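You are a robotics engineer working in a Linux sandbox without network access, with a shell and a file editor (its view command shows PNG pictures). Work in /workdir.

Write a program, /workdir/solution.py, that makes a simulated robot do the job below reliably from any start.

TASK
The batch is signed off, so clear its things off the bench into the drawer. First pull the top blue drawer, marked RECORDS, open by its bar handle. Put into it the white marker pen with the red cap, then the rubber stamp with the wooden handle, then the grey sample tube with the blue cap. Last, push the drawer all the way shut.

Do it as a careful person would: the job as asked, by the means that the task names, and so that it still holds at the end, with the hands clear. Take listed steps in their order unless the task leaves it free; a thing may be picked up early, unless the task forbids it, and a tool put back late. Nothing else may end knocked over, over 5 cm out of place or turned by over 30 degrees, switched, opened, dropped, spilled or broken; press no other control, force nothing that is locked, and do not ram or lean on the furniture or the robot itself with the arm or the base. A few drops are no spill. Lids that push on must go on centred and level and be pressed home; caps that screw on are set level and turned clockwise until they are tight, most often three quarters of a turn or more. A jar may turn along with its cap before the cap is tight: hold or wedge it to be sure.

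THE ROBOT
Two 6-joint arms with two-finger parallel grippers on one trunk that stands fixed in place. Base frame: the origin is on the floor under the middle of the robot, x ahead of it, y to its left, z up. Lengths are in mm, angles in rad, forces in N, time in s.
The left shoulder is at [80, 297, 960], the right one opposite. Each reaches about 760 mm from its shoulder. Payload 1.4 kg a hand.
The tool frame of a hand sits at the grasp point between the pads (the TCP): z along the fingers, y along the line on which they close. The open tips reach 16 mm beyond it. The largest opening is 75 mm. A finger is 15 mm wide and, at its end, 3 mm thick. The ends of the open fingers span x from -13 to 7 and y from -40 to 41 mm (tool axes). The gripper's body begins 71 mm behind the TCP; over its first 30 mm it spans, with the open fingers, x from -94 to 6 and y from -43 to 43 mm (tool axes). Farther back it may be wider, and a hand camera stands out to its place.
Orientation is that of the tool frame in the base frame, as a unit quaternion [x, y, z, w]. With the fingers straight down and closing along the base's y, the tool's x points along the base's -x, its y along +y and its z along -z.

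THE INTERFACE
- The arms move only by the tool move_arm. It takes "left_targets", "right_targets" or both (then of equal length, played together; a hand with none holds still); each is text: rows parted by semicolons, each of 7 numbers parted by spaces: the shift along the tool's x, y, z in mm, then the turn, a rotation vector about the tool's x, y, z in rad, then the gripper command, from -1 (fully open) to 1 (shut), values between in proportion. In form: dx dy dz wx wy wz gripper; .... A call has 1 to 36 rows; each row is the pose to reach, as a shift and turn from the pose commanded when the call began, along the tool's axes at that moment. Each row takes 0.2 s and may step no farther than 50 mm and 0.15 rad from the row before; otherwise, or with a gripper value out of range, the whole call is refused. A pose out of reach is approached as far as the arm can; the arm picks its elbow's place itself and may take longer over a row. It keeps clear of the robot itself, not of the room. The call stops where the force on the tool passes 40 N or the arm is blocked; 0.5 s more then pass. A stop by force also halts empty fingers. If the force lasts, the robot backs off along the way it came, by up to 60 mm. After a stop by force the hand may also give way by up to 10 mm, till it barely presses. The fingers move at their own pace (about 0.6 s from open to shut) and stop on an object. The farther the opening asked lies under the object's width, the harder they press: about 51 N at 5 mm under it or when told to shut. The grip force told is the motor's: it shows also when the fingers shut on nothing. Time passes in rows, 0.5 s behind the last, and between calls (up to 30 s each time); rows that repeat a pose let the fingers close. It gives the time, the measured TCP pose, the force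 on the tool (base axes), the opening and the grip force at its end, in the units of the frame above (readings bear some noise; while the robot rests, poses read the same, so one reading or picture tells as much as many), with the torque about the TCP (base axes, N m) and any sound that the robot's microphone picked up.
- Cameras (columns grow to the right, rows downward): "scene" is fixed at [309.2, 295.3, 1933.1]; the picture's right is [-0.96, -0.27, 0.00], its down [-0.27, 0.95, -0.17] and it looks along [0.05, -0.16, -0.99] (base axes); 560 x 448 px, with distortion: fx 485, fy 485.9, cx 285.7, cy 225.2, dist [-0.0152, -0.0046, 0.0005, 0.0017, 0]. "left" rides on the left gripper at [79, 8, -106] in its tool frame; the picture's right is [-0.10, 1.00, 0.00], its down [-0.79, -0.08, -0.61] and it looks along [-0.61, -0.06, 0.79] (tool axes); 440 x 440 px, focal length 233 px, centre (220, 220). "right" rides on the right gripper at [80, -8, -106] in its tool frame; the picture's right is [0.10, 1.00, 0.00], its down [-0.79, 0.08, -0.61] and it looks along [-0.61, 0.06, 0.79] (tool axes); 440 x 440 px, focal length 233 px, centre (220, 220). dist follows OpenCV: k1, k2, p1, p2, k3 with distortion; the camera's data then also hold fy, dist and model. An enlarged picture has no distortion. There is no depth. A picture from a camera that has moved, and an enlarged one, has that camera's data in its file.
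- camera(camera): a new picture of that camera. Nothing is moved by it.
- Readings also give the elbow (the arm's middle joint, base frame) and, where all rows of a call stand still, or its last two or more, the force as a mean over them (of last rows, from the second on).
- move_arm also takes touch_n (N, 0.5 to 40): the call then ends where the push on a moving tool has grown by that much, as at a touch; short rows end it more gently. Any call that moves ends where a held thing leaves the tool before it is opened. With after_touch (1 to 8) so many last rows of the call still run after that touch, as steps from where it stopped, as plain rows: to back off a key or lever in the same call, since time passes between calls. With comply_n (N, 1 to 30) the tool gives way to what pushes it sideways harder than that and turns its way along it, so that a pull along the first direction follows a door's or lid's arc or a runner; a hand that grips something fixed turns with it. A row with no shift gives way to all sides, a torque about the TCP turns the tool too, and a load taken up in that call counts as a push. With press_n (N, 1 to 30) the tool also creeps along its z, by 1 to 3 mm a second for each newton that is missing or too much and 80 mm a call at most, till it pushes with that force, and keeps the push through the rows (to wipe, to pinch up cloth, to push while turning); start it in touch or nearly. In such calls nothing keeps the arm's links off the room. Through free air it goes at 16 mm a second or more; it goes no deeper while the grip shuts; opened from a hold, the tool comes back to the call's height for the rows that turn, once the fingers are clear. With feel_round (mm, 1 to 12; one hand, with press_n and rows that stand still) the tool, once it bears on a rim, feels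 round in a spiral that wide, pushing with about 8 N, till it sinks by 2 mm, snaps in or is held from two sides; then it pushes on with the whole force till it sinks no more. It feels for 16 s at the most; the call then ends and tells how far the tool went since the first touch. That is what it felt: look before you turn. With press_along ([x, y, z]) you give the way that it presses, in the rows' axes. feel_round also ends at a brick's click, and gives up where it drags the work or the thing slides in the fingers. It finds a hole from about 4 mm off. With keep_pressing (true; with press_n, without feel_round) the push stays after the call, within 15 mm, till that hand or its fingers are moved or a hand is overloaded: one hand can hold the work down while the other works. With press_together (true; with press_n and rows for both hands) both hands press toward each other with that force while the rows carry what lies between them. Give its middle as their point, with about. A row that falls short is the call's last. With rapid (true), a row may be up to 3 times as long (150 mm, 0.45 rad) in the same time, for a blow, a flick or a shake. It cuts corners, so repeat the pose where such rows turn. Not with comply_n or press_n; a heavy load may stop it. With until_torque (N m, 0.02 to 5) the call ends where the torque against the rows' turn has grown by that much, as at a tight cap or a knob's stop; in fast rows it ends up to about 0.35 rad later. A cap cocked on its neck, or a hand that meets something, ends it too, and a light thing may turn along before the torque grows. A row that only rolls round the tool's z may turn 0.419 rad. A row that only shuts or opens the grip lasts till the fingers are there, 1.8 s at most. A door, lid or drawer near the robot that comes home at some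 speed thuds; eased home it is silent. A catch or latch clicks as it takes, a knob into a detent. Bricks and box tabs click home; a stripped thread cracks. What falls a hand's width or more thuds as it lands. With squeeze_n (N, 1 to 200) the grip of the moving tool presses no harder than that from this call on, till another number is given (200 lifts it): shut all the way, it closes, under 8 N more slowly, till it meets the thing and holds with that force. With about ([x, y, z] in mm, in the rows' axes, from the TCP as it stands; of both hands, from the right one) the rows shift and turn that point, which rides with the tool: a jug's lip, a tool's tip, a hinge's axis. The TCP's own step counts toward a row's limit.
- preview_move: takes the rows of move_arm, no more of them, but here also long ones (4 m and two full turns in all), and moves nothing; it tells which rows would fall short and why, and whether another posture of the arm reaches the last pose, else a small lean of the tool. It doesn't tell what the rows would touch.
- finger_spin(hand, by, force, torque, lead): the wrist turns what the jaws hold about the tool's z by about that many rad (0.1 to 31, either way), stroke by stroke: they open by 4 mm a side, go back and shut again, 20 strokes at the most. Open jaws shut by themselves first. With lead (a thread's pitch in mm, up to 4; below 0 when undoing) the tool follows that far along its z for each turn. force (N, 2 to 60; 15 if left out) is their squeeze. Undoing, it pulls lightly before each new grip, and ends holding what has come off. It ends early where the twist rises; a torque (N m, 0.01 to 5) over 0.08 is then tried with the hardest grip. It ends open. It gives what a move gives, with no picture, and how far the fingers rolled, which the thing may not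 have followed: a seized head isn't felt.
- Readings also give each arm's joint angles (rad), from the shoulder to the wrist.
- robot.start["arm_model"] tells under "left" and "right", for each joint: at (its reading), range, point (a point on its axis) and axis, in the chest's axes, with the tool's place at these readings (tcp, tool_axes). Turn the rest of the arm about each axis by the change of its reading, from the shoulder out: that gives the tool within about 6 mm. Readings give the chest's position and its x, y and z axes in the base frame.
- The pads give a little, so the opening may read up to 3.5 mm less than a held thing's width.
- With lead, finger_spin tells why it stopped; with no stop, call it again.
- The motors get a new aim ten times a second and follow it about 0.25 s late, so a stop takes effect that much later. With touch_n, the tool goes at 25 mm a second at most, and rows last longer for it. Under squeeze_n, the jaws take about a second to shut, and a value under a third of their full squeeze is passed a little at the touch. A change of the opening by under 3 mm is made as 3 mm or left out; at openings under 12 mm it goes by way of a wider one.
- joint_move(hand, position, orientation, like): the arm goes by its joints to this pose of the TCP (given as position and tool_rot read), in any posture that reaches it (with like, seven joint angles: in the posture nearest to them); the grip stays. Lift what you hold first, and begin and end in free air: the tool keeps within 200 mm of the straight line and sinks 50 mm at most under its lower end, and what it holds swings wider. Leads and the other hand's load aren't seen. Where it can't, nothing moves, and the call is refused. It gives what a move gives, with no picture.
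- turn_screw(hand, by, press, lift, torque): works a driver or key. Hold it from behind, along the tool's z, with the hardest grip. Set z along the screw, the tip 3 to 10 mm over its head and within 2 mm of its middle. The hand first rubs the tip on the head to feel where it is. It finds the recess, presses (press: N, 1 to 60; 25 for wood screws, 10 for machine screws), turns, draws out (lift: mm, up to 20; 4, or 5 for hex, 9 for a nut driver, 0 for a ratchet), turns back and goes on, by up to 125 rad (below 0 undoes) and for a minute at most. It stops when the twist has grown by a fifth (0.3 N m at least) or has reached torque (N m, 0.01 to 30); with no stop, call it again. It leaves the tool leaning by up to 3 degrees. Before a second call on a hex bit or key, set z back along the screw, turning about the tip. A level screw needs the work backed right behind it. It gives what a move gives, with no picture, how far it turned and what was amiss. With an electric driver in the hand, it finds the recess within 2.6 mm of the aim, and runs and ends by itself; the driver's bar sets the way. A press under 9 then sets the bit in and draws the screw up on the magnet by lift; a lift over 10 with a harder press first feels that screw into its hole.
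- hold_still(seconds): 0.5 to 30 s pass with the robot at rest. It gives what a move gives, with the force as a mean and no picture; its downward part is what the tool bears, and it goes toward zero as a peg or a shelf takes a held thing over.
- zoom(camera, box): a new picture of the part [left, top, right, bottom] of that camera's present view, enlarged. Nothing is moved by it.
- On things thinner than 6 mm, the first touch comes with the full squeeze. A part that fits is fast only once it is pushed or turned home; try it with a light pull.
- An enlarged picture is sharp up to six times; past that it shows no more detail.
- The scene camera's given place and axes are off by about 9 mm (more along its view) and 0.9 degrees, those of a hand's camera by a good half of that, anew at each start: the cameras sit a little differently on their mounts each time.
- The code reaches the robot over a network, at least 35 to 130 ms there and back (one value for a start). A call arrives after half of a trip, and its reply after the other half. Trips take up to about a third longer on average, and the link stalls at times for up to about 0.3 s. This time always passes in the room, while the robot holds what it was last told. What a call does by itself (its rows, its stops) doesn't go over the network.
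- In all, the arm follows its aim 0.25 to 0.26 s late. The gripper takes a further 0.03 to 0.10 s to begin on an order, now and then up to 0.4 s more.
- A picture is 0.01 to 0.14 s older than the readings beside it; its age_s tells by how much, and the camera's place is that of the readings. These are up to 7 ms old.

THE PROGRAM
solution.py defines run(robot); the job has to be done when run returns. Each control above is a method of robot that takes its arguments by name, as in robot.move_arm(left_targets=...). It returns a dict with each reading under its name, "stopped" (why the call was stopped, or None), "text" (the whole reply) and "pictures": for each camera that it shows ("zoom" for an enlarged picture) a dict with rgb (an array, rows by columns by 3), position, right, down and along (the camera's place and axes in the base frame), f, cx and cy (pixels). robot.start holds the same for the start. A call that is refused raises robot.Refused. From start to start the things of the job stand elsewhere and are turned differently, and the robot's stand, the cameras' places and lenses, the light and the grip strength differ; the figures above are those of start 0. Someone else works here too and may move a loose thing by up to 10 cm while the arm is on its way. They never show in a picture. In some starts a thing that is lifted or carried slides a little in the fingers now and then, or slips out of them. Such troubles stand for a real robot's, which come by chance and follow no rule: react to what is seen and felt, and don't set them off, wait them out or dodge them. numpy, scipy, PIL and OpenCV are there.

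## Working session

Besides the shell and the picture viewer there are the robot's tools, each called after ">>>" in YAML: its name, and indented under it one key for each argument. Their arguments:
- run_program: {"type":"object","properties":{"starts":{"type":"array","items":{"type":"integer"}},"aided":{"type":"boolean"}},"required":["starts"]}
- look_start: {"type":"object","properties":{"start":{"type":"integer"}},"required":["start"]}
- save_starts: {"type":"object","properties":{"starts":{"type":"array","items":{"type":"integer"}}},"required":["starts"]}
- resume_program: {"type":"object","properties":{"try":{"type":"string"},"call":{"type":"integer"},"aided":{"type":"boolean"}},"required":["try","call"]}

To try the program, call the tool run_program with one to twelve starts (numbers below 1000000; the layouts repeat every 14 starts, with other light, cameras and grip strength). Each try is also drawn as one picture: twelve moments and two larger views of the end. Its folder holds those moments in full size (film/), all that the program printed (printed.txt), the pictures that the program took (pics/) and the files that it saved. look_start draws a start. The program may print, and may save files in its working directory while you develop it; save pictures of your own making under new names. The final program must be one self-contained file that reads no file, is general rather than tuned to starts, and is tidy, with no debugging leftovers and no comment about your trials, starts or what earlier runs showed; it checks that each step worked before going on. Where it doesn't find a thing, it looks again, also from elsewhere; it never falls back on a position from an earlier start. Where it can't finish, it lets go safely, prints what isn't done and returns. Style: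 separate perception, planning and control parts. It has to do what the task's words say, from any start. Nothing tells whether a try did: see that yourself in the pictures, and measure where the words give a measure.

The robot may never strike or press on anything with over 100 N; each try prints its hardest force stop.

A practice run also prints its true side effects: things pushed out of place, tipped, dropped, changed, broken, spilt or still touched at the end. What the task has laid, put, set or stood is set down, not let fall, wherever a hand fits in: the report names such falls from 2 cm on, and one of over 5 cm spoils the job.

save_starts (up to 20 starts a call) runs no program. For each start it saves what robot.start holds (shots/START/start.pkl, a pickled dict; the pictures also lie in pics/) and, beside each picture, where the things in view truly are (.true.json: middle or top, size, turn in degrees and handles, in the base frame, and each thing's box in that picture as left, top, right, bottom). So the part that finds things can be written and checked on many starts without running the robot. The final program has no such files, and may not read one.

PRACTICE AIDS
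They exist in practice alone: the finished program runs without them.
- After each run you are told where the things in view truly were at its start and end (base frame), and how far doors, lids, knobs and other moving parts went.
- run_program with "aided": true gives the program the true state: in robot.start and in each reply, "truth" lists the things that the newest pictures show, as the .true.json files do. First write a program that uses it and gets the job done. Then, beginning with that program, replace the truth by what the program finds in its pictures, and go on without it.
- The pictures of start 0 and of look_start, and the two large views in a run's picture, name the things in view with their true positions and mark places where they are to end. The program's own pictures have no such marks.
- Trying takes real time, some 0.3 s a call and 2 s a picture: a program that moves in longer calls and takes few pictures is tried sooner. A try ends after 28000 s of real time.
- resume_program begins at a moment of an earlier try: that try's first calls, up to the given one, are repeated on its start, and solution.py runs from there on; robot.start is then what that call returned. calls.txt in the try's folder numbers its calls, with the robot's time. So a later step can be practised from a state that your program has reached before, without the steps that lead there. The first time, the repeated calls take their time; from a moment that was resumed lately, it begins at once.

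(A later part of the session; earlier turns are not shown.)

View /workdir/v/right.png

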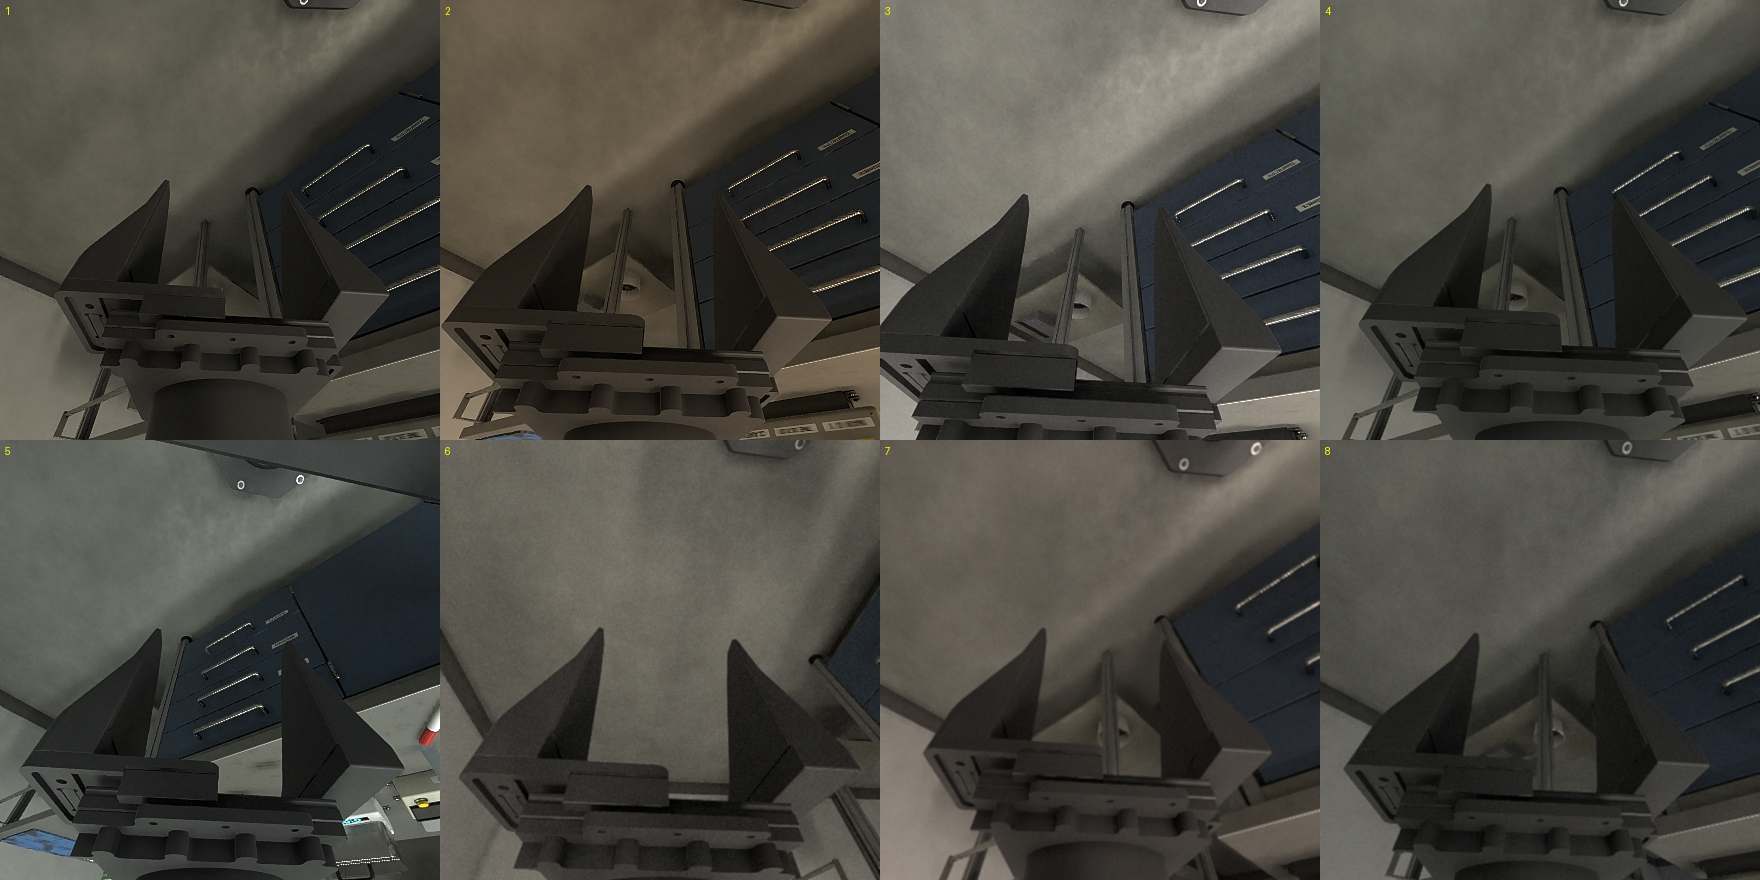

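```bash
cd /workdir; mkdir -p dev; cat > dev/kin0.py <<'E'
import pickle,numpy as np
from scipy.spatial.transform import Rotation as Rot
np.set_printoptions(precision=3,suppress=True,linewidth=150)
for s in (0,1,5,6,9):
  d=pickle.load(open(f'shots/{s}/start.pkl','rb'))
  for h in ('left','right'):
    m=d['arm_model'][h]
    def fk(q):
        T=np.eye(4);pts=[];axs=[]
        for i in range(7):
            a=np.array(m['axis'][i]);p=np.array(m['point'][i])
            pts.append(T[:3,:3]@p+T[:3,3]);axs.append(T[:3,:3]@a)
            if np.linalg.norm(a)<.5: continue
            R=Rot.from_rotvec(a/np.linalg.norm(a)*(q[i]-m['at'][i])).as_matrix()
            A=np.eye(4);A[:3,:3]=R;A[:3,3]=p-R@p
            T=T@A
        return np.array(pts),np.array(axs),T[:3,:3]@np.array(m['tcp'])+T[:3,3],T[:3,:3]@np.array(m['tool_axes']).T
    p,a,t,R=fk([0,0,0,np.pi/2,0,np.pi/2,0])
    if s==0: print(h);print(np.c_[p,a]);print(R)
    print(s,h,t, p[4],p[5],p[6])
    c=d['pictures'][h]; Rt=Rot.from_quat(d[h+'_tool_rot']).as_matrix()
    print('    cam',Rt.T@(c['position']-np.array(d[h+'_position'])),Rt.T@c['along'],c['f'],c['cx'],c['cy'],c['rgb'].shape)
E
python3 dev/kin0.py
cat > solution.py <<'E'
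import time, pickle
import numpy as np
def run(robot):
    t=time.time()
    r=robot.move_arm(left_targets="0 0 -20 0 0 0 -1; 0 0 -40 0 0 0 -1; 0 0 -40 0 0 0 -1")
    print(time.time()-t); print(r['text']); print({k:(type(v).__name__) for k,v in r.items()}, list(r['pictures']))
    t=time.time()
    r=robot.hold_still(seconds=0.5)
    print(time.time()-t); print(r['text'])
    t=time.time()
    r=robot.camera(camera='left')
    print(time.time()-t); print(r['text']); print(list(r))
    t=time.time()
    r=robot.zoom(camera='scene',box=[120,120,300,300])
    print(time.time()-t); print(r['text']); print({k:(v.shape if hasattr(v,'shape') and v.ndim>1 else v) for k,v in r['pictures']['zoom'].items()}); print(r.get('truth'))
    t=time.time()
    r=robot.preview_move(left_targets="-400 0 0 0 0 0 -1")
    print(time.time()-t); print(r['text']); print(list(r))
    r=robot.move_arm(left_targets="0 0 0 0 0 0 1")
    print(r['text'])
    r=robot.zoom(camera='left',box=[110,110,330,330])
    r=robot.move_arm(left_targets="0 0 0 0 0 0 0")
    print(r['text'])
    print([a for a in dir(robot) if not a.startswith('_')])
E
```

```text
left
[[ 60.    300.    -40.9     0.      0.     -1.   ]
 [ 79.974 299.927   0.     -0.      1.      0.   ]
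 [ 79.974 299.927   0.      0.      0.      0.   ]
 [ 79.984 299.992 264.03   -0.      1.     -0.   ]
 [324.993 299.949 323.935  -0.      1.      0.   ]
 [398.909 299.988 363.455   0.     -0.      1.   ]
 [434.203 300.025 323.908  -1.     -0.     -0.   ]]
[[ 0. -0.  1.]
 [ 0.  1.  0.]
 [-1.  0.  0.]]
0 left [565.194 299.999 279.922] [324.993 299.949 323.935] [398.909 299.988 363.455] [434.203 300.025 323.908]
    cam [  79.57     8.77  -106.527] [-0.608 -0.059  0.792] 233.2 220.0 220.0 (440, 440, 3)
right
[[  60.    -300.     -40.9      0.       0.       1.   ]
 [  80.    -300.023    0.       0.       1.       0.   ]
 [  80.    -300.023    0.       0.       0.       0.   ]
 [  79.994 -299.959  264.037    0.       1.       0.   ]
 [ 325.028 -299.93   323.974    0.       1.       0.   ]
 [ 399.025 -299.981  363.467    0.      -0.      -1.   ]
 [ 434.329 -299.973  323.96     1.      -0.       0.   ]]
[[-0.  0.  1.]
 [-0.  1. -0.]
 [-1. -0.  0.]]
0 right [ 565.25  -299.971  280.005] [ 325.028 -299.93   323.974] [ 399.025 -299.981  363.467] [ 434.329 -299.973  323.96 ]
    cam [  79.625   -7.738 -106.138] [-0.61   0.059  0.79 ] 233.2 220.0 220.0 (440, 440, 3)
1 left [565.272 300.034 280.008] [324.976 299.94  323.99 ] [398.877 299.983 363.531] [434.279 300.037 324.042]
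    cam [  81.143    8.21  -106.957] [-0.609 -0.06   0.791] 233.2 220.0 220.0 (440, 440, 3)
1 right [ 565.221 -299.957  280.004] [ 324.985 -299.966  323.985] [ 398.947 -299.938  363.47 ] [ 434.286 -299.971  324.013]
    cam [  81.254   -7.979 -104.915] [-0.609  0.061  0.791] 233.2 220.0 220.0 (440, 440, 3)
5 left [565.284 299.981 280.049] [325.008 299.94  324.024] [398.987 300.027 363.507] [434.308 299.99  324.034]
    cam [  78.524    8.581 -106.748] [-0.609 -0.059  0.791] 233.2 220.0 220.0 (440, 440, 3)
5 right [ 565.246 -299.984  280.005] [ 324.997 -300.     323.977] [ 398.971 -299.989  363.527] [ 434.299 -299.972  323.976]
    cam [  79.629   -7.79  -106.307] [-0.61   0.061  0.79 ] 233.2 220.0 220.0 (440, 440, 3)
6 left [565.37  300.052 279.97 ] [325.027 299.95  324.017] [399.011 300.026 363.518] [434.33  300.003 323.975]
    cam [  79.214    6.823 -106.322] [-0.61  -0.06   0.791] 233.2 220.0 220.0 (440, 440, 3)
6 right [ 565.348 -299.984  279.906] [ 325.041 -300.006  323.993] [ 399.021 -300.018  363.458] [ 434.343 -299.981  323.997]
    cam [  79.363   -8.037 -106.332] [-0.607  0.06   0.792] 233.2 220.0 220.0 (440, 440, 3)
9 left [565.316 300.021 279.895] [325.043 300.042 323.952] [399.023 300.023 363.376] [434.351 300.044 323.925]
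    cam [  78.625    6.838 -106.712] [-0.61 -0.06  0.79] 233.2 220.0 220.0 (440, 440, 3)
9 right [ 565.368 -299.996  279.97 ] [ 325.035 -299.946  324.029] [ 399.094 -299.971  363.433] [ 434.337 -299.961  323.992]
    cam [  79.776   -7.547 -106.063] [-0.61   0.061  0.79 ] 233.2 220.0 220.0 (440, 440, 3)
```

>>> run_program:
  starts: [0]
  aided: true

```text
start 0: the program ran to its end; ended at 5 s after 8 calls; force stops 0; side effects: none; picture: runs/003_start0/film.png
truly, at the start (base frame, mm): top right drawer middle [761.0, 188.0, 702.0], slid to 0.0 (shut 0.0, open 400.0); marker pen middle [375.0, 483.0, 859.0], turned 170.0 degrees; rubber stamp middle [497.0, 252.0, 889.0], turned -69.0 degrees; short tool tube middle [564.0, 431.0, 897.0], turned -168.0 degrees; tube cap middle [564.0, 431.0, 940.0], turned -168.0 degrees; pulse key middle [616.0, 510.0, 909.0], slid to -0.0 (shut 0.0, open 4.0)
truly, at the end (base frame, mm): top right drawer middle [761.0, 188.0, 702.0], slid to 0.0 (shut 0.0, open 400.0); marker pen middle [375.0, 483.0, 859.0], turned 170.0 degrees; rubber stamp middle [497.0, 252.0, 889.0], turned -69.0 degrees; short tool tube middle [564.0, 431.0, 897.0], turned -168.0 degrees; tube cap middle [564.0, 431.0, 940.0], turned -168.0 degrees; pulse key middle [616.0, 510.0, 909.0], slid to -0.0 (shut 0.0, open 4.0)
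truly, parts that move: top right drawer slides from 0 (shut) to 400 (open) mm: 0 at the start, 0 to 0 on the way, 0 at the end; pulse key slides from 0 (shut) to 4 (open) mm: -0 at the start, -0 to -0 on the way, -0 at the end
 0, 'foot_top_z': [850.0, 928.0], 'handles': [[497.0, 252.0, 911.0]]}, {'name': 'short tool tube', 'centre': [564.0, 431.0, 897.0], 'size': [28.0, 28.0, 94.0], 'yaw': -168.0, 'tilt': 0, 'foot_top_z': [850.0, 944.0]}, {'name': 'tube cap', 'centre': [564.0, 431.0, 940.0], 'size': [33.0, 32.0, 14.0], 'yaw': -168.0, 'tilt': 0, 'foot_top_z': [933.0, 947.0]}, {'name': 'pulse key', 'centre': [616.0, 510.0, 909.0], 'handles': [[616.0, 510.0, 912.0]], 'moves': 'slides', 'axis': [0.0, 0.0, -1.0], 'now': -0.0, 'shut_open': [0.0, 4.0]}]
0.18796443939208984
left hand would fall short: row 1 (row 1: joint 4 at its end (1 is at the shoulder); short by 380.0 mm and 0.0 rad; no clear posture reaches the last pose from here)
['stopped', 'text', 'left hand would fall short', 'truth', 'pictures']
time_s: 3.6
left_position: [300.7, 255.3, 1030.1]
left_tool_rot: [0.0, 1.0, 0.005, -0.006]
left_ft_force: [-1.4, -0.8, -0.8]
left_mean force: [-1.09, 0.31, -1.32]
left_moment: [-0.02, -0.05, -0.04]
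left_finger_gap: 0.0
left_grasp_force: 28.2
left_joint angles: [0.161, 0.089, 0.0, 1.536, 1.531, 1.58, 0.162]
left_elbow: [102.9, 293.2, 1222.8]
right_position: [396.3, -303.0, 884.3]
right_tool_rot: [0.0, 1.0, -0.003, -0.002]
right_ft_force: [-0.7, 0.3, -0.3]
right_mean force: [0.1, 0.03, -0.09]
right_moment: [0.01, -0.01, 0.02]
right_finger_gap: 75.1
right_grasp_force: 0.0
right_joint angles: [-0.005, 0.468, 0.0, 1.63, 1.047, 1.578, -0.005]
right_elbow: [199.2, -300.9, 1196.1]
left joints allow a turn about the tool's z of: [2.094, -1.745]
chest position: [-0.0, 0.0, 960.1]
chest axes: [[1.0, 0.0, 0.0], [0.0, 1.0, 0.0], [0.0, 0.0, 1.0]]
time_s: 4.8
left_position: [300.7, 255.3, 1030.1]
left_tool_rot: [0.0, 1.0, 0.005, -0.005]
left_ft_force: [-1.0, -0.4, -1.1]
left_mean force: [-0.91, 0.31, -1.19]
left_moment: [-0.02, -0.04, 0.01]
left_finger_gap: 38.1
left_grasp_force: 0.0
left_joint angles: [0.161, 0.089, 0.0, 1.536, 1.531, 1.58, 0.162]
left_elbow: [102.9, 293.2, 1222.8]
right_position: [396.3, -303.0, 884.3]
right_tool_rot: [0.0, 1.0, -0.003, -0.002]
right_ft_force: [-1.1, -1.0, -0.4]
right_mean force: [-0.3, -0.32, 0.27]
right_moment: [0.0, -0.01, -0.02]
right_finger_gap: 75.1
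right_grasp_force: 0.1
right_joint angles: [-0.005, 0.468, 0.0, 1.63, 1.047, 1.578, -0.005]
right_elbow: [199.2, -300.9, 1196.1]
left joints allow a turn about the tool's z of: [2.094, -1.745]
chest position: [-0.0, 0.0, 960.1]
chest axes: [[1.0, 0.0, 0.0], [0.0, 1.0, 0.0], [0.0, 0.0, 1.0]]
['Refused', 'start']
```

```bash
cd /workdir; ls -R runs/003_start0 | head -50; cat runs/003_start0/calls.txt; cut -c1-330 runs/003_start0/printed.txt | head -62
```

```text
runs/003_start0:
calls.txt
film
film.png
pics
printed.txt
solution.py

runs/003_start0/film:
00_0s.png
01_0s.png
02_0s.png
03_0s.png
04_0s.png
05_0s.png
06_5s.png
07_5s.png
08_5s.png
09_5s.png
10_5s.png
11_5s.png

runs/003_start0/pics:
000_left.json
000_left.png
000_right.json
000_right.png
000_scene.json
000_scene.png
003_left.json
003_left.png
004_zoom.json
004_zoom.png
007_zoom.json
007_zoom.png
1 0.8 s move_arm
2 1.9 s hold_still
3 2.1 s camera
4 2.2 s zoom
5 2.4 s preview_move
6 3.6 s move_arm
7 3.7 s zoom
8 4.8 s move_arm
0.611732006072998
time_s: 0.8
left_position: [300.6, 255.2, 1030.0]
left_tool_rot: [0.0, 1.0, 0.005, -0.006]
left_ft_force: [-1.5, 0.3, -1.1]
left_moment: [-0.01, -0.04, 0.02]
left_finger_gap: 75.1
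left_grasp_force: 0.1
left_joint angles: [0.162, 0.089, 0.0, 1.536, 1.531, 1.58, 0.161]
left_elbow: [102.9, 293.2, 1222.8]
left hand out of reach, approached as far as the arm can: row 1 (row 1: joint 4 at its end (1 is at the shoulder); short by 19.0 mm and 0.0 rad)
right_position: [396.3, -303.0, 884.3]
right_tool_rot: [0.0, 1.0, -0.003, -0.002]
right_ft_force: [-0.4, -0.1, 0.0]
right_moment: [0.0, 0.0, 0.0]
right_finger_gap: 75.1
right_grasp_force: 0.1
right_joint angles: [-0.005, 0.468, 0.0, 1.63, 1.047, 1.578, -0.005]
right_elbow: [199.2, -300.9, 1196.1]
left joints allow a turn about the tool's z of: [2.094, -1.745]
chest position: [-0.0, 0.0, 960.1]
chest axes: [[1.0, 0.0, 0.0], [0.0, 1.0, 0.0], [0.0, 0.0, 1.0]]
{'stopped': 'NoneType', 'text': 'str', 'time_s': 'float', 'left_position': 'list', 'left_tool_rot': 'list', 'left_ft_force': 'list', 'left_moment': 'list', 'left_finger_gap': 'float', 'left_grasp_force': 'float', 'left_joint angles': 'list', 'left_elbow': 'list', 'left hand out of reach, approached as far as the arm can': 'str',
0.8091444969177246
time_s: 1.9
left_position: [300.6, 255.2, 1030.0]
left_tool_rot: [0.0, 1.0, 0.005, -0.006]
left_ft_force: [-0.8, 0.7, -0.8]
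left_mean force: [-0.79, 0.25, -1.03]
left_moment: [0.02, -0.01, -0.01]
left_finger_gap: 75.1
left_grasp_force: 0.1
left_joint angles: [0.162, 0.089, 0.0, 1.536, 1.531, 1.58, 0.162]
left_elbow: [102.9, 293.2, 1222.8]
right_position: [396.3, -303.0, 884.3]
right_tool_rot: [0.0, 1.0, -0.003, -0.002]
right_ft_force: [-1.0, -0.1, -0.1]
right_mean force: [0.15, -0.26, 0.36]
right_moment: [0.02, -0.02, -0.01]
right_finger_gap: 75.1
right_grasp_force: 0.0
right_joint angles: [-0.005, 0.468, 0.0, 1.63, 1.047, 1.578, -0.005]
right_elbow: [199.2, -300.9, 1196.1]
chest position: [-0.0, 0.0, 960.1]
chest axes: [[1.0, 0.0, 0.0], [0.0, 1.0, 0.0], [0.0, 0.0, 1.0]]
0.5085165500640869
taken
['stopped', 'text', 'taken', 'truth', 'pictures']
0.6521987915039062
2.47 times; it has an f, cx and cy of its own
{'position': array([ 309.2,  295.3, 1933.1]), 'right': array([-0.9628, -0.2703,  0.    ]), 'down': array([-0.2664,  0.949 , -0.1689]), 'along': array([ 0.0456, -0.1626, -0.9856]), 'f': 1198.1, 'cx': 467.9, 'cy': 260.4, 'age_s': 0.036, 'rgb': (445, 560, 3)}
[{'name': 'top right drawer', 'centre': [761.0, 188.0, 702.0], 'handles': [[618.0, 45.0, 742.0]], 'moves': 'slides', 'axis': [-0.71, -0.71, 0.0], 'now': 0.0, 'shut_open': [0.0, 400.0]}, {'name': 'marker pen', 'centre': [375.0, 483.0, 859.0], 'size': [135.0, 20.0, 18.0], 'yaw': 170.0, 'tilt': 0, 'foot_top_z': [850.0, 868.0]}, {'n
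0.18796443939208984
left hand would fall short: row 1 (row 1: joint 4 at its end (1 is at the shoulder); short by 380.0 mm and 0.0 rad; no clear posture reaches the last pose from here)
['stopped', 'text', 'left hand would fall short', 'truth', 'pictures']
time_s: 3.6
left_position: [300.7, 255.3, 1030.1]
left_tool_rot: [0.0, 1.0, 0.005, -0.006]
left_ft_force: [-1.4, -0.8, -0.8]
left_mean force: [-1.09, 0.31, -1.32]
left_moment: [-0.02, -0.05, -0.04]
left_finger_gap: 0.0
```

View /workdir/runs/003_start0/film.png

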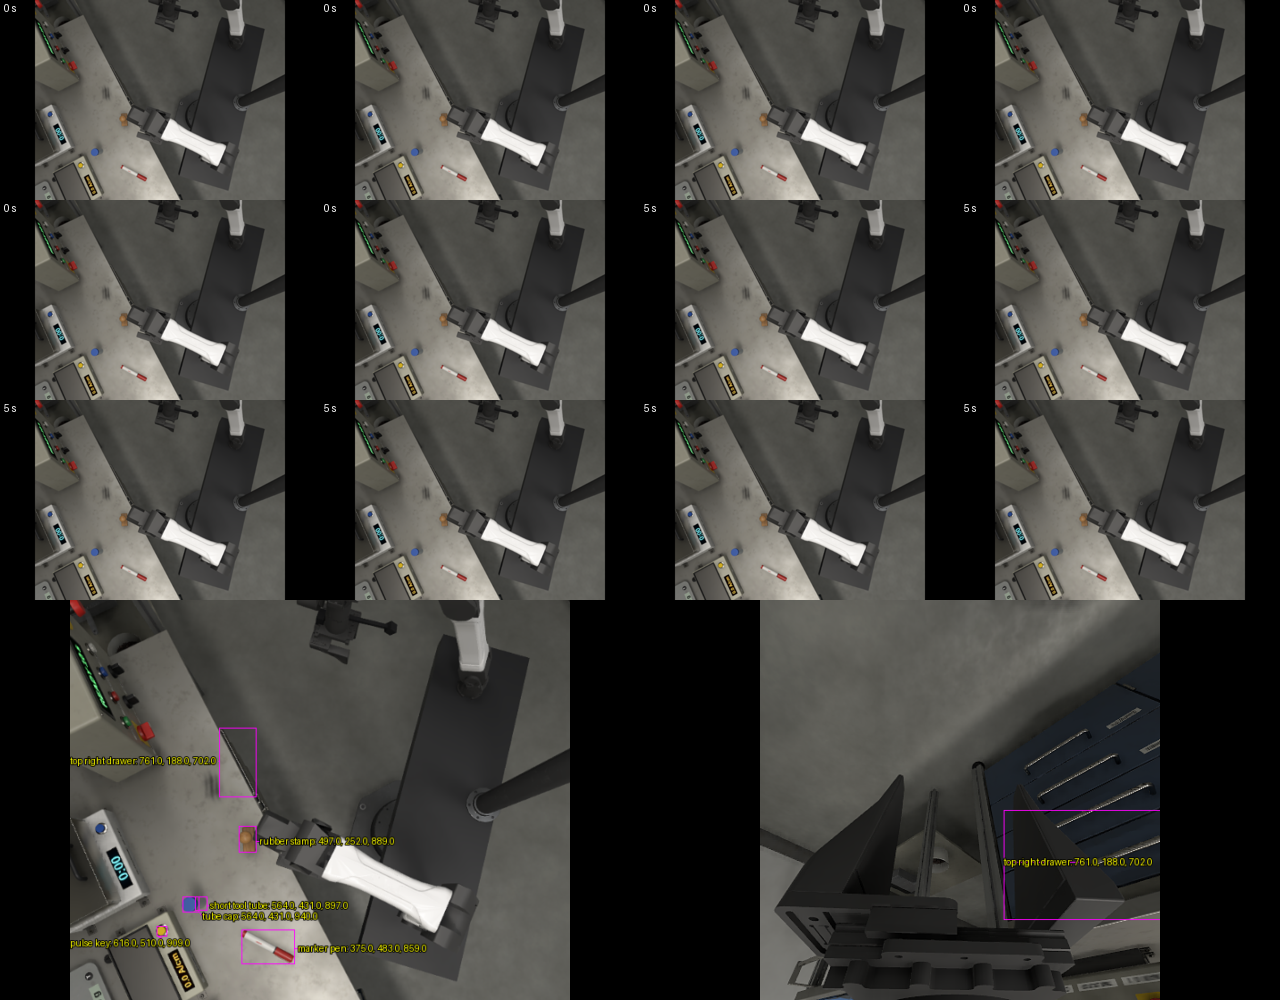

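```bash
cd /workdir; python3 -c "
from PIL import Image
W=Image.new('RGB',(440*2+560,448))
W.paste(Image.open('runs/003_start0/pics/003_left.png'),(0,0));W.paste(Image.open('runs/003_start0/pics/007_zoom.png'),(440,0));W.paste(Image.open('runs/003_start0/pics/004_zoom.png'),(880,0));W.save('v/t.png')"; cat runs/003_start0/pics/007_zoom.json
```

```text
{"position": [222.2, 262.8, 1137.6], "right": [0.0983, 0.9951, 0.0113], "down": [0.7941, -0.0853, 0.6016], "along": [0.5997, -0.0502, -0.7987], "f": 466.3, "cx": 220.0, "cy": 220.0, "age_s": 0.038}
```

View /workdir/v/t.png

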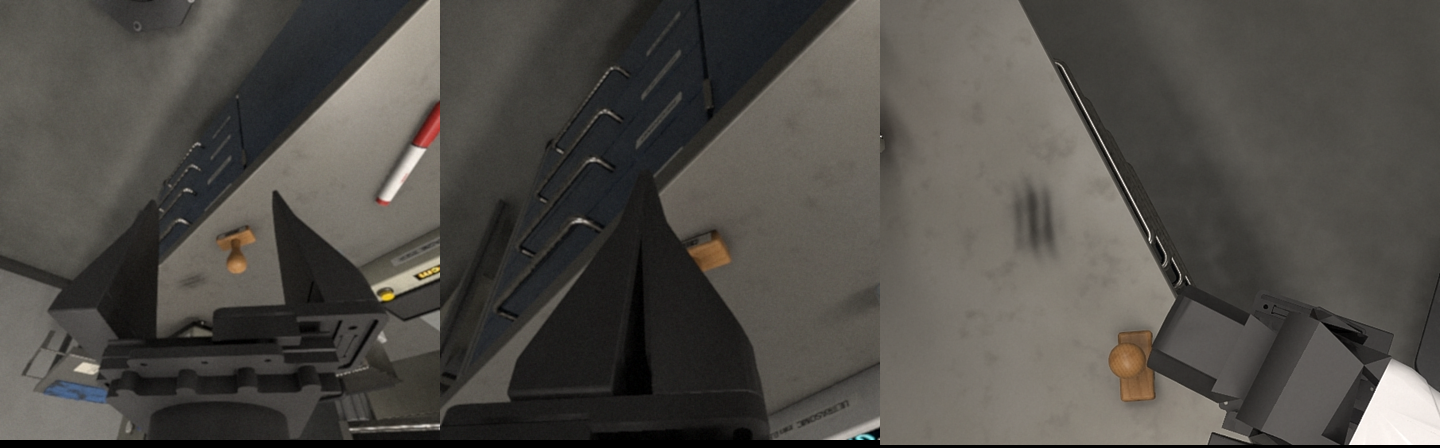

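```bash
cd /workdir; cat > dev/base.py <<'E'
import numpy as np, pickle, time, json
from scipy.spatial.transform import Rotation as Rot
np.set_printoptions(precision=3,suppress=True,linewidth=170)
R0=np.array([[0,0,1.],[0,1,0],[-1,0,0]])
SIDE={'left':1,'right':-1}
LO=np.array([-2.583,-1.536,0.035,-1.536,0.035,-2.059]);HI=np.array([3.019,2.059,3.054,1.536,3.107,2.059])
def rx(a): c,s=np.cos(a),np.sin(a); return np.array([[1,0,0],[0,c,-s],[0,s,c]])
def ry(a): c,s=np.cos(a),np.sin(a); return np.array([[c,0,s],[0,1,0],[-s,0,c]])
def rz(a): c,s=np.cos(a),np.sin(a); return np.array([[c,-s,0],[s,c,0],[0,0,1]])
def unit(v): v=np.asarray(v,float); return v/np.linalg.norm(v)
def fk(h,q,full=False):
    s=SIDE[h]; A=rz(-s*q[0]); sh=np.array([60,300*s,960.1])+A@[20,0,0]
    el=sh+A@ry(q[1])@[0,0,264]; a=q[1]+q[2]-np.pi/2
    w5=el+A@ry(a)@[245,0,60]; B=A@ry(a+q[3]); w6=w5+B@[74,0,0]
    R=B@rz(s*(q[4]-np.pi/2))@rx(-s*q[5])@R0; p=w6+R@[44,0,166.3]
    return (p,R,[sh,el,w5,w6]) if full else (p,R)
LF=np.hypot(245,60);BF=np.arctan2(60,245)
def ik(h,p,R):
    s=SIDE[h]; w=np.asarray(p)-R@[44,0,166.3]-[60,300*s,960.1]
    az=np.arctan2(w[1],w[0]); M=rz(-az)@R@R0.T
    psi=np.arcsin(np.clip(M[1,0],-1,1)); phi=np.arctan2(-M[2,0],M[0,0]); rho=np.arctan2(-M[1,2],M[1,1])
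    r=np.hypot(w[0],w[1])-20-74*np.cos(phi); z=w[2]+74*np.sin(phi); d=np.hypot(r,z)
    c=(d*d-264**2-LF**2)/(2*264*LF)
    if abs(c)>1: return None
    b=np.arccos(c); q2=np.arctan2(r,z)-np.arctan2(LF*np.sin(b),264+LF*np.cos(b)); q4=b+BF
    return np.array([-s*az,q2,q4,phi-(q2+q4-np.pi/2),np.pi/2+s*psi,-s*rho])
def ok(q,m=0.02): return q is not None and (q>LO+m).all() and (q<HI-m).all()
def frame(z,y):
    z=unit(z); y=unit(np.asarray(y,float)-z*np.dot(z,y)); return np.c_[np.cross(y,z),y,z]
def q6(r,h): return np.array(r[h+'_joint angles'])[[0,1,3,4,5,6]]
def pose(r,h): return np.array(r[h+'_position']),Rot.from_quat(r[h+'_tool_rot']).as_matrix()
def rv(R): return Rot.from_matrix(R).as_rotvec()
class Arm:
    def __init__(s,robot,h):
        s.robot=robot;s.h=h;s.r=robot.start;s.p,s.R=pose(s.r,h);s.g=1-2*s.r[h+'_finger_gap']/75 if s.r[h+'_grasp_force']<3 else 1; s.g=float(np.clip(s.g,-1,1))
    def send(s,poses,g=None,**kw):
        if g is not None: s.g=g
        for i in range(0,len(poses),36):
            ch=poses[i:i+36]
            t=';'.join(' '.join('%.4f'%v for v in [*(s.R.T@(p-s.p)),*rv(s.R.T@R),s.g]) for p,R in ch)
            s.r=s.robot.move_arm(**{s.h+'_targets':t},**kw)
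            short=[k for k in s.r if 'reach' in k]
            if s.r['stopped'] or short:
                print('STOP',s.r['stopped'],[s.r[k] for k in short]); s.p,s.R=pose(s.r,s.h); return False
            s.p,s.R=ch[-1]
        return True
    def line(s,p,R=None,step=40,g=None,hold=1,**kw):
        R=s.R if R is None else R; p=np.asarray(p,float); w=rv(R@s.R.T)
        n=int(max(1,np.ceil(np.linalg.norm(p-s.p)/step),np.ceil(np.linalg.norm(w)/0.13)))
        ps=[(s.p+(p-s.p)*i/n,Rot.from_rotvec(w*i/n).as_matrix()@s.R) for i in range(1,n+1)]
        return s.send(ps+[ps[-1]]*hold,g,**kw)
    def joint(s,q,step=40,g=None,hold=1,**kw):
        q0=ik(s.h,s.p,s.R); n=1
        while True:
            ps=[fk(s.h,q0+(q-q0)*i/n) for i in range(n+1)]
            if all(np.linalg.norm(a[0]-b[0])<step and np.linalg.norm(rv(a[1].T@b[1]))<0.13 for a,b in zip(ps,ps[1:])): break
            n+=1
        return s.send(ps[1:]+[ps[-1]]*hold,g,**kw)
    def goto(s,p,R,**kw):
        q=ik(s.h,np.asarray(p,float),R); assert ok(q,0),(p,q)
        return s.joint(q,**kw)
    def report(s,tag=''):
        p,R=pose(s.r,s.h); print(tag,'t',s.r['time_s'],'cmd',s.p.round(1),'err',(p-s.p).round(1),np.degrees(rv(R@s.R.T)).round(1),'F',s.r[s.h+'_ft_force'],'gap',s.r[s.h+'_finger_gap'],s.r[s.h+'_grasp_force'])
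def truth(r): return {t['name']:t for t in r['truth']} if not isinstance(r['truth'],dict) else r['truth']
E
cat > dev/t1.py <<'E'
exec(open('/workdir/dev/base.py').read())
for s in (0,5,6):
    d=pickle.load(open(f'shots/{s}/start.pkl','rb'))
    for h in SIDE:
        q=q6(d,h);p,R=fk(h,q);p1,R1=pose(d,h);print(p-p1,rv(R.T@R1),ik(h,p1,R1)-q)
# look pose for right hand at left gripper
CAM=np.array([80,-8,-106.]);AL=unit([-.61,.06,.79])
for pl,zl,yl in (([330,20,1100],[1,-.6,-.2],[0,0,1]),([380,60,1100],[1,-.5,0],[.5,1,0])):
    print(ik('left',np.array(pl,float),frame(zl,yl)))
E
python3 dev/t1.py
```

```text
[ 0.148  0.098 -0.107] [ 0.001 -0.001 -0.   ] [-0.    -0.001  0.001 -0.    -0.001 -0.   ]
[0.51  0.272 0.254] [-0.001  0.003  0.002] [-0.001  0.001  0.     0.001 -0.001  0.001]
[ 0.427  0.149 -0.047] [-0.001 -0.001  0.003] [ 0.002 -0.001  0.001 -0.     0.002 -0.001]
[0.25  0.121 0.361] [ 0.001  0.002 -0.001] [ 0.     0.001  0.001  0.    -0.001 -0.001]
[ 0.066 -0.171 -0.056] [-0.001  0.001  0.   ] [ 0.     0.    -0.     0.     0.001  0.   ]
[ 0.118 -0.422 -0.067] [-0.001 -0.001 -0.002] [ 0.001 -0.002  0.002 -0.002 -0.001 -0.001]
[ 1.142 -0.301  2.39  -0.312  2.162 -1.455]
[ 0.769 -0.391  2.443 -0.481  1.876  0.   ]
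```

```bash
cd /workdir; cat >> dev/base.py <<'E'
from scipy.optimize import least_squares
def lookq(h,campos,target,q0,pix=(0,-0.45)):
    s=SIDE[h];C=np.array([80,8*s,-106.]);al=unit([-.61,-.06*s,.79]);ri=unit([-.1*s,1,0]);dn=np.cross(al,ri)
    d=unit(al+pix[0]*ri+pix[1]*dn)
    def f(q):
        p,R=fk(h,q);c=p+R@C
        return np.r_[(c-campos),600*(R@d-unit(np.asarray(target)-c)),3*q[5]]
    r=least_squares(f,np.clip(q0,LO+.11,HI-.11),bounds=(LO+.1,HI-.1)); print('lookq res',r.fun.round(0),r.x); return r.x
def project(pic,P):
    d=np.asarray(P,float)-pic['position'];z=d@pic['along']
    return np.stack([pic['cx']+pic['f']*(d@pic['right'])/z,pic['cy']+pic.get('fy',pic['f'])*(d@pic['down'])/z],-1)
def zoom_at(robot,cam,pic,P,half):
    u,v=project(pic,P);H,W=pic['rgb'].shape[:2];u=np.clip(u,half,W-half);v=np.clip(v,half,H-half)
    return robot.zoom(camera=cam,box=[int(u-half),int(v-half),int(u+half),int(v+half)])
E
cat > solution.py <<'E'
exec(open('/workdir/dev/base.py').read())
def run(robot):
    L=Arm(robot,'left');Rr=Arm(robot,'right')
    L.goto([420,150,1150],frame([1,-.4,0],[.4,1,0]));L.report()
    p,R=pose(L.r,'left'); tgt=p-R[:,2]*100
    q=lookq('right',tgt-R[:,1]*330,tgt,np.array([0,0,1.5,0,.5,0]))
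    Rr.joint(q);Rr.report()
    log=[]
    for roll in (0,1.57,-1.57):
        q=ik('left',p,R);q[5]=roll
        L.joint(q);L.report()
        r=robot.camera(camera='right');pic=r['pictures']['right']
        z=zoom_at(robot,'right',pic,tgt,120)
        log.append((L.r,z['pictures']['zoom']))
    z=zoom_at(robot,'scene',robot.start['pictures']['scene'],tgt,130)
    log.append((L.r,z['pictures']['zoom']))
    pickle.dump(log,open('log.pkl','wb'))
E
```

```text
(no output)
```

>>> run_program:
  starts: [0]
  aided: true

```text
start 0: the program ran to its end; ended at 18 s after 12 calls; force stops 0; side effects: none; picture: runs/004_start0/film.png
truly, at the start (base frame, mm): top right drawer middle [761.0, 188.0, 702.0], slid to 0.0 (shut 0.0, open 400.0); marker pen middle [375.0, 483.0, 859.0], turned 170.0 degrees; rubber stamp middle [497.0, 252.0, 889.0], turned -69.0 degrees; short tool tube middle [564.0, 431.0, 897.0], turned -168.0 degrees; tube cap middle [564.0, 431.0, 940.0], turned -168.0 degrees; pulse key middle [616.0, 510.0, 909.0], slid to -0.0 (shut 0.0, open 4.0)
truly, at the end (base frame, mm): top right drawer middle [761.0, 188.0, 702.0], slid to 0.0 (shut 0.0, open 400.0); marker pen middle [375.0, 483.0, 859.0], turned 170.0 degrees; rubber stamp middle [497.0, 252.0, 889.0], turned -69.0 degrees; short tool tube middle [564.0, 431.0, 897.0], turned -168.0 degrees; tube cap middle [564.0, 431.0, 940.0], turned -168.0 degrees; start key middle [793.0, 93.0, 1050.0], slid to -0.0 (shut 0.0, open 4.0)
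truly, parts that move: top right drawer slides from 0 (shut) to 400 (open) mm: 0 at the start, 0 to 0 on the way, 0 at the end; pulse key slides from 0 (shut) to 4 (open) mm: -0 at the start, -0 to -0 on the way, -0 at the end; start key slides from 0 (shut) to 4 (open) mm: -0 at the start, -0 to -0 on the way, -0 at the end
 t 3.4 cmd [ 420.  150. 1150.] err [ 0.6 -0.2  0.6] [-0.2  0.4 -0.1] F [0.5, -0.3, 1.2] gap 75.1 0.0
lookq res [ 0.  0. -0.  0. -0. -0.  0.] [ 0.845 -0.447  1.812  0.462  1.24   0.   ]
 t 7.1 cmd [ 249.5   -5.3 1205.6] err [ 0.9 -0.4 -2. ] [-0.4  0.3 -0.1] F [1.0, -0.3, 0.5] gap 75.1 0.1
 t 8.1 cmd [ 420.7  150.  1150.6] err [-0.2 -0.3 -0.2] [-0.3  0.2 -0. ] F [1.5, 0.4, 1.4] gap 75.1 0.1
 t 11.8 cmd [ 404.5  109.1 1194.6] err [-0.1 -0.3 -0.7] [0.4 0.1 0. ] F [1.7, 0.9, 0.1] gap 75.1 0.1
 t 18.0 cmd [ 437.4  190.7 1194.6] err [ 0.1  0.6 -0.1] [-0.3  0.2  0.1] F [-0.5, -0.5, -0.8] gap 75.1 0.0
```

```bash
cd /workdir; ls runs/004_start0 runs/004_start0/pics; cat > dev/g.py <<'E'
exec(open('/workdir/dev/base.py').read())
import cv2
log=pickle.load(open('runs/004_start0/log.pkl','rb'))
ims=[]
for k,(r,pic) in enumerate(log):
    im=cv2.cvtColor(pic['rgb'],cv2.COLOR_RGB2BGR); im=np.clip((im/255.)**.6*255,0,255).astype(np.uint8); im=cv2.resize(im,None,fx=1.6,fy=1.6,interpolation=cv2.INTER_CUBIC)
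    p,R=pose(r,'left')
    for P,c in (([0,0,0],(0,0,255)),([0,37.5,16],(0,255,0)),([0,-37.5,16],(0,255,0)),([79,8,-106],(255,0,0)),([-44,0,-166],(0,255,255)),([-94,0,-71],(255,0,255)),([6,0,-71],(255,0,255))):
        u,v=project(pic,p+R@P)*1.6; cv2.circle(im,(int(u),int(v)),3,c,-1)
    ims.append(im[:704,:704])
cv2.imwrite('v/t.png',np.vstack([np.hstack(ims[:2]),np.hstack(ims[2:])]))
E
python3 dev/g.py
```

```text
runs/004_start0:
calls.txt
film
film.png
log.pkl
pics
printed.txt
solution.py

runs/004_start0/pics:
000_left.json
000_left.png
000_right.json
000_right.png
000_scene.json
000_scene.png
005_right.json
005_right.png
006_zoom.json
006_zoom.png
008_right.json
008_right.png
009_zoom.json
009_zoom.png
013_right.json
013_right.png
014_zoom.json
014_zoom.png
015_zoom.json
015_zoom.png
```

View /workdir/v/t.png

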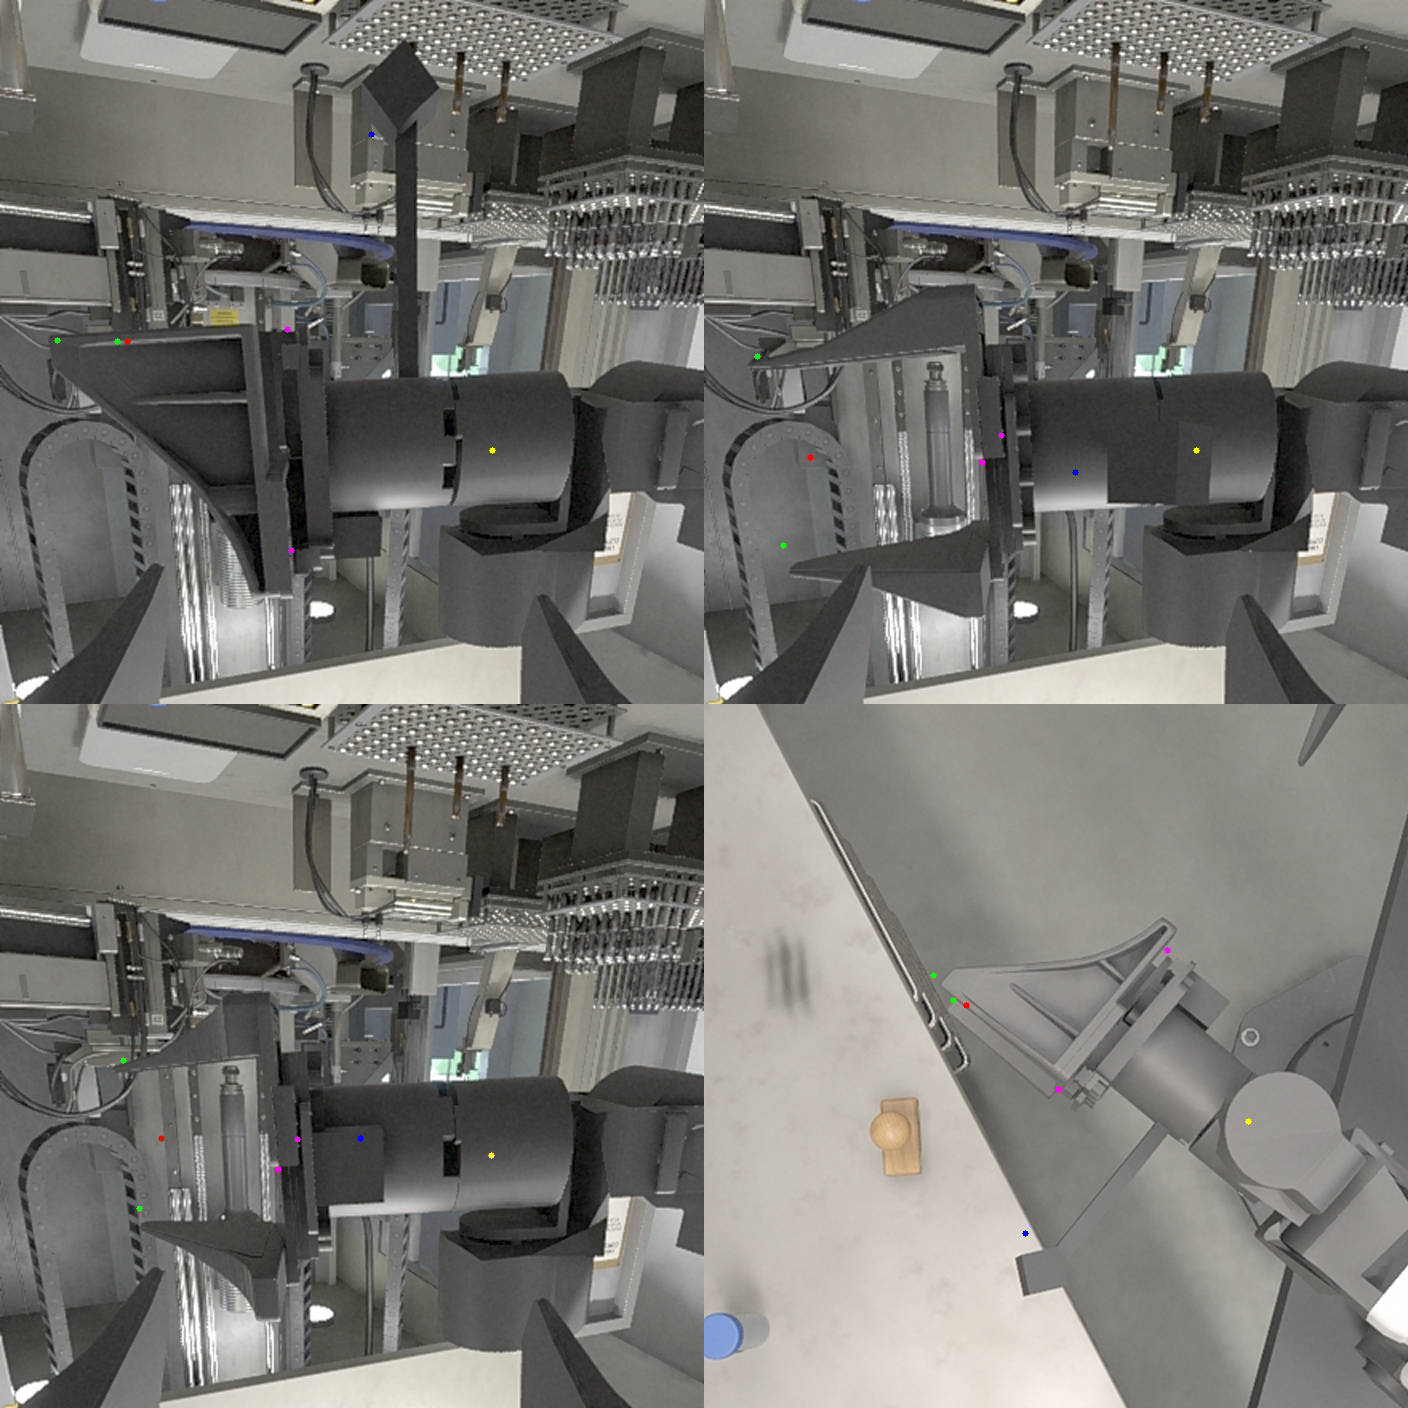

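```bash
cd /workdir; cat > solution.py <<'E'
exec(open('/workdir/dev/base.py').read())
def run(robot):
    T=truth(robot.start); d=T['top right drawer']; H=np.array(d['handles'][0]); n=-unit(d['axis']); u=np.array([-n[1],n[0],0])
    sc=robot.start['pictures']['scene']; log=[]
    log.append(zoom_at(robot,'scene',sc,H,70)['pictures']['zoom'])
    log.append(zoom_at(robot,'scene',sc,H+u*100+n*200+[0,0,110],140)['pictures']['zoom'])
    L=Arm(robot,'left')
    q=lookq('left',H-n*230+u*60+[0,0,40],H,np.array([0.5,.5,1.5,0,1.5,0]),pix=(0,-.3))
    L.goto([400,200,1040],frame([.5,-.3,-1],[.3,1,0]))
    L.joint(q);L.report()
    r=robot.camera(camera='left');pic=r['pictures']['left'];log.append(pic); print(r['truth'])
    log.append(zoom_at(robot,'left',pic,H,110)['pictures']['zoom'])
    pickle.dump(log,open('log.pkl','wb'))
E
cat > dev/show.py <<'E'
import sys,pickle,numpy as np,cv2,glob
def grid(ims,cols,out='v/t.png',gamma=1,scale=1):
    ims=[cv2.resize(i,None,fx=scale,fy=scale,interpolation=cv2.INTER_AREA if scale<1 else cv2.INTER_CUBIC) if scale!=1 else i for i in ims]
    h=max(i.shape[0] for i in ims);w=max(i.shape[1] for i in ims);rows=-(-len(ims)//cols)
    W=np.zeros((h*rows,w*cols,3),np.uint8)
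    for k,i in enumerate(ims): W[(k//cols)*h:(k//cols)*h+i.shape[0],(k%cols)*w:(k%cols)*w+i.shape[1]]=i
    if gamma!=1: W=((W/255.)**gamma*255).astype(np.uint8)
    cv2.imwrite(out,W[...,::-1])
if __name__=='__main__':
    cols=int(sys.argv[1]);g=float(sys.argv[2]);sc=float(sys.argv[3])
    ims=[]
    for f in sys.argv[4:]:
        i=cv2.imread(f)[...,::-1].copy(); cv2.putText(i,f.split('/')[-1][:-4],(3,14),0,.5,(255,255,0),1); ims.append(i)
    grid(ims,cols,gamma=g,scale=sc)
E
```

```text
(no output)
```

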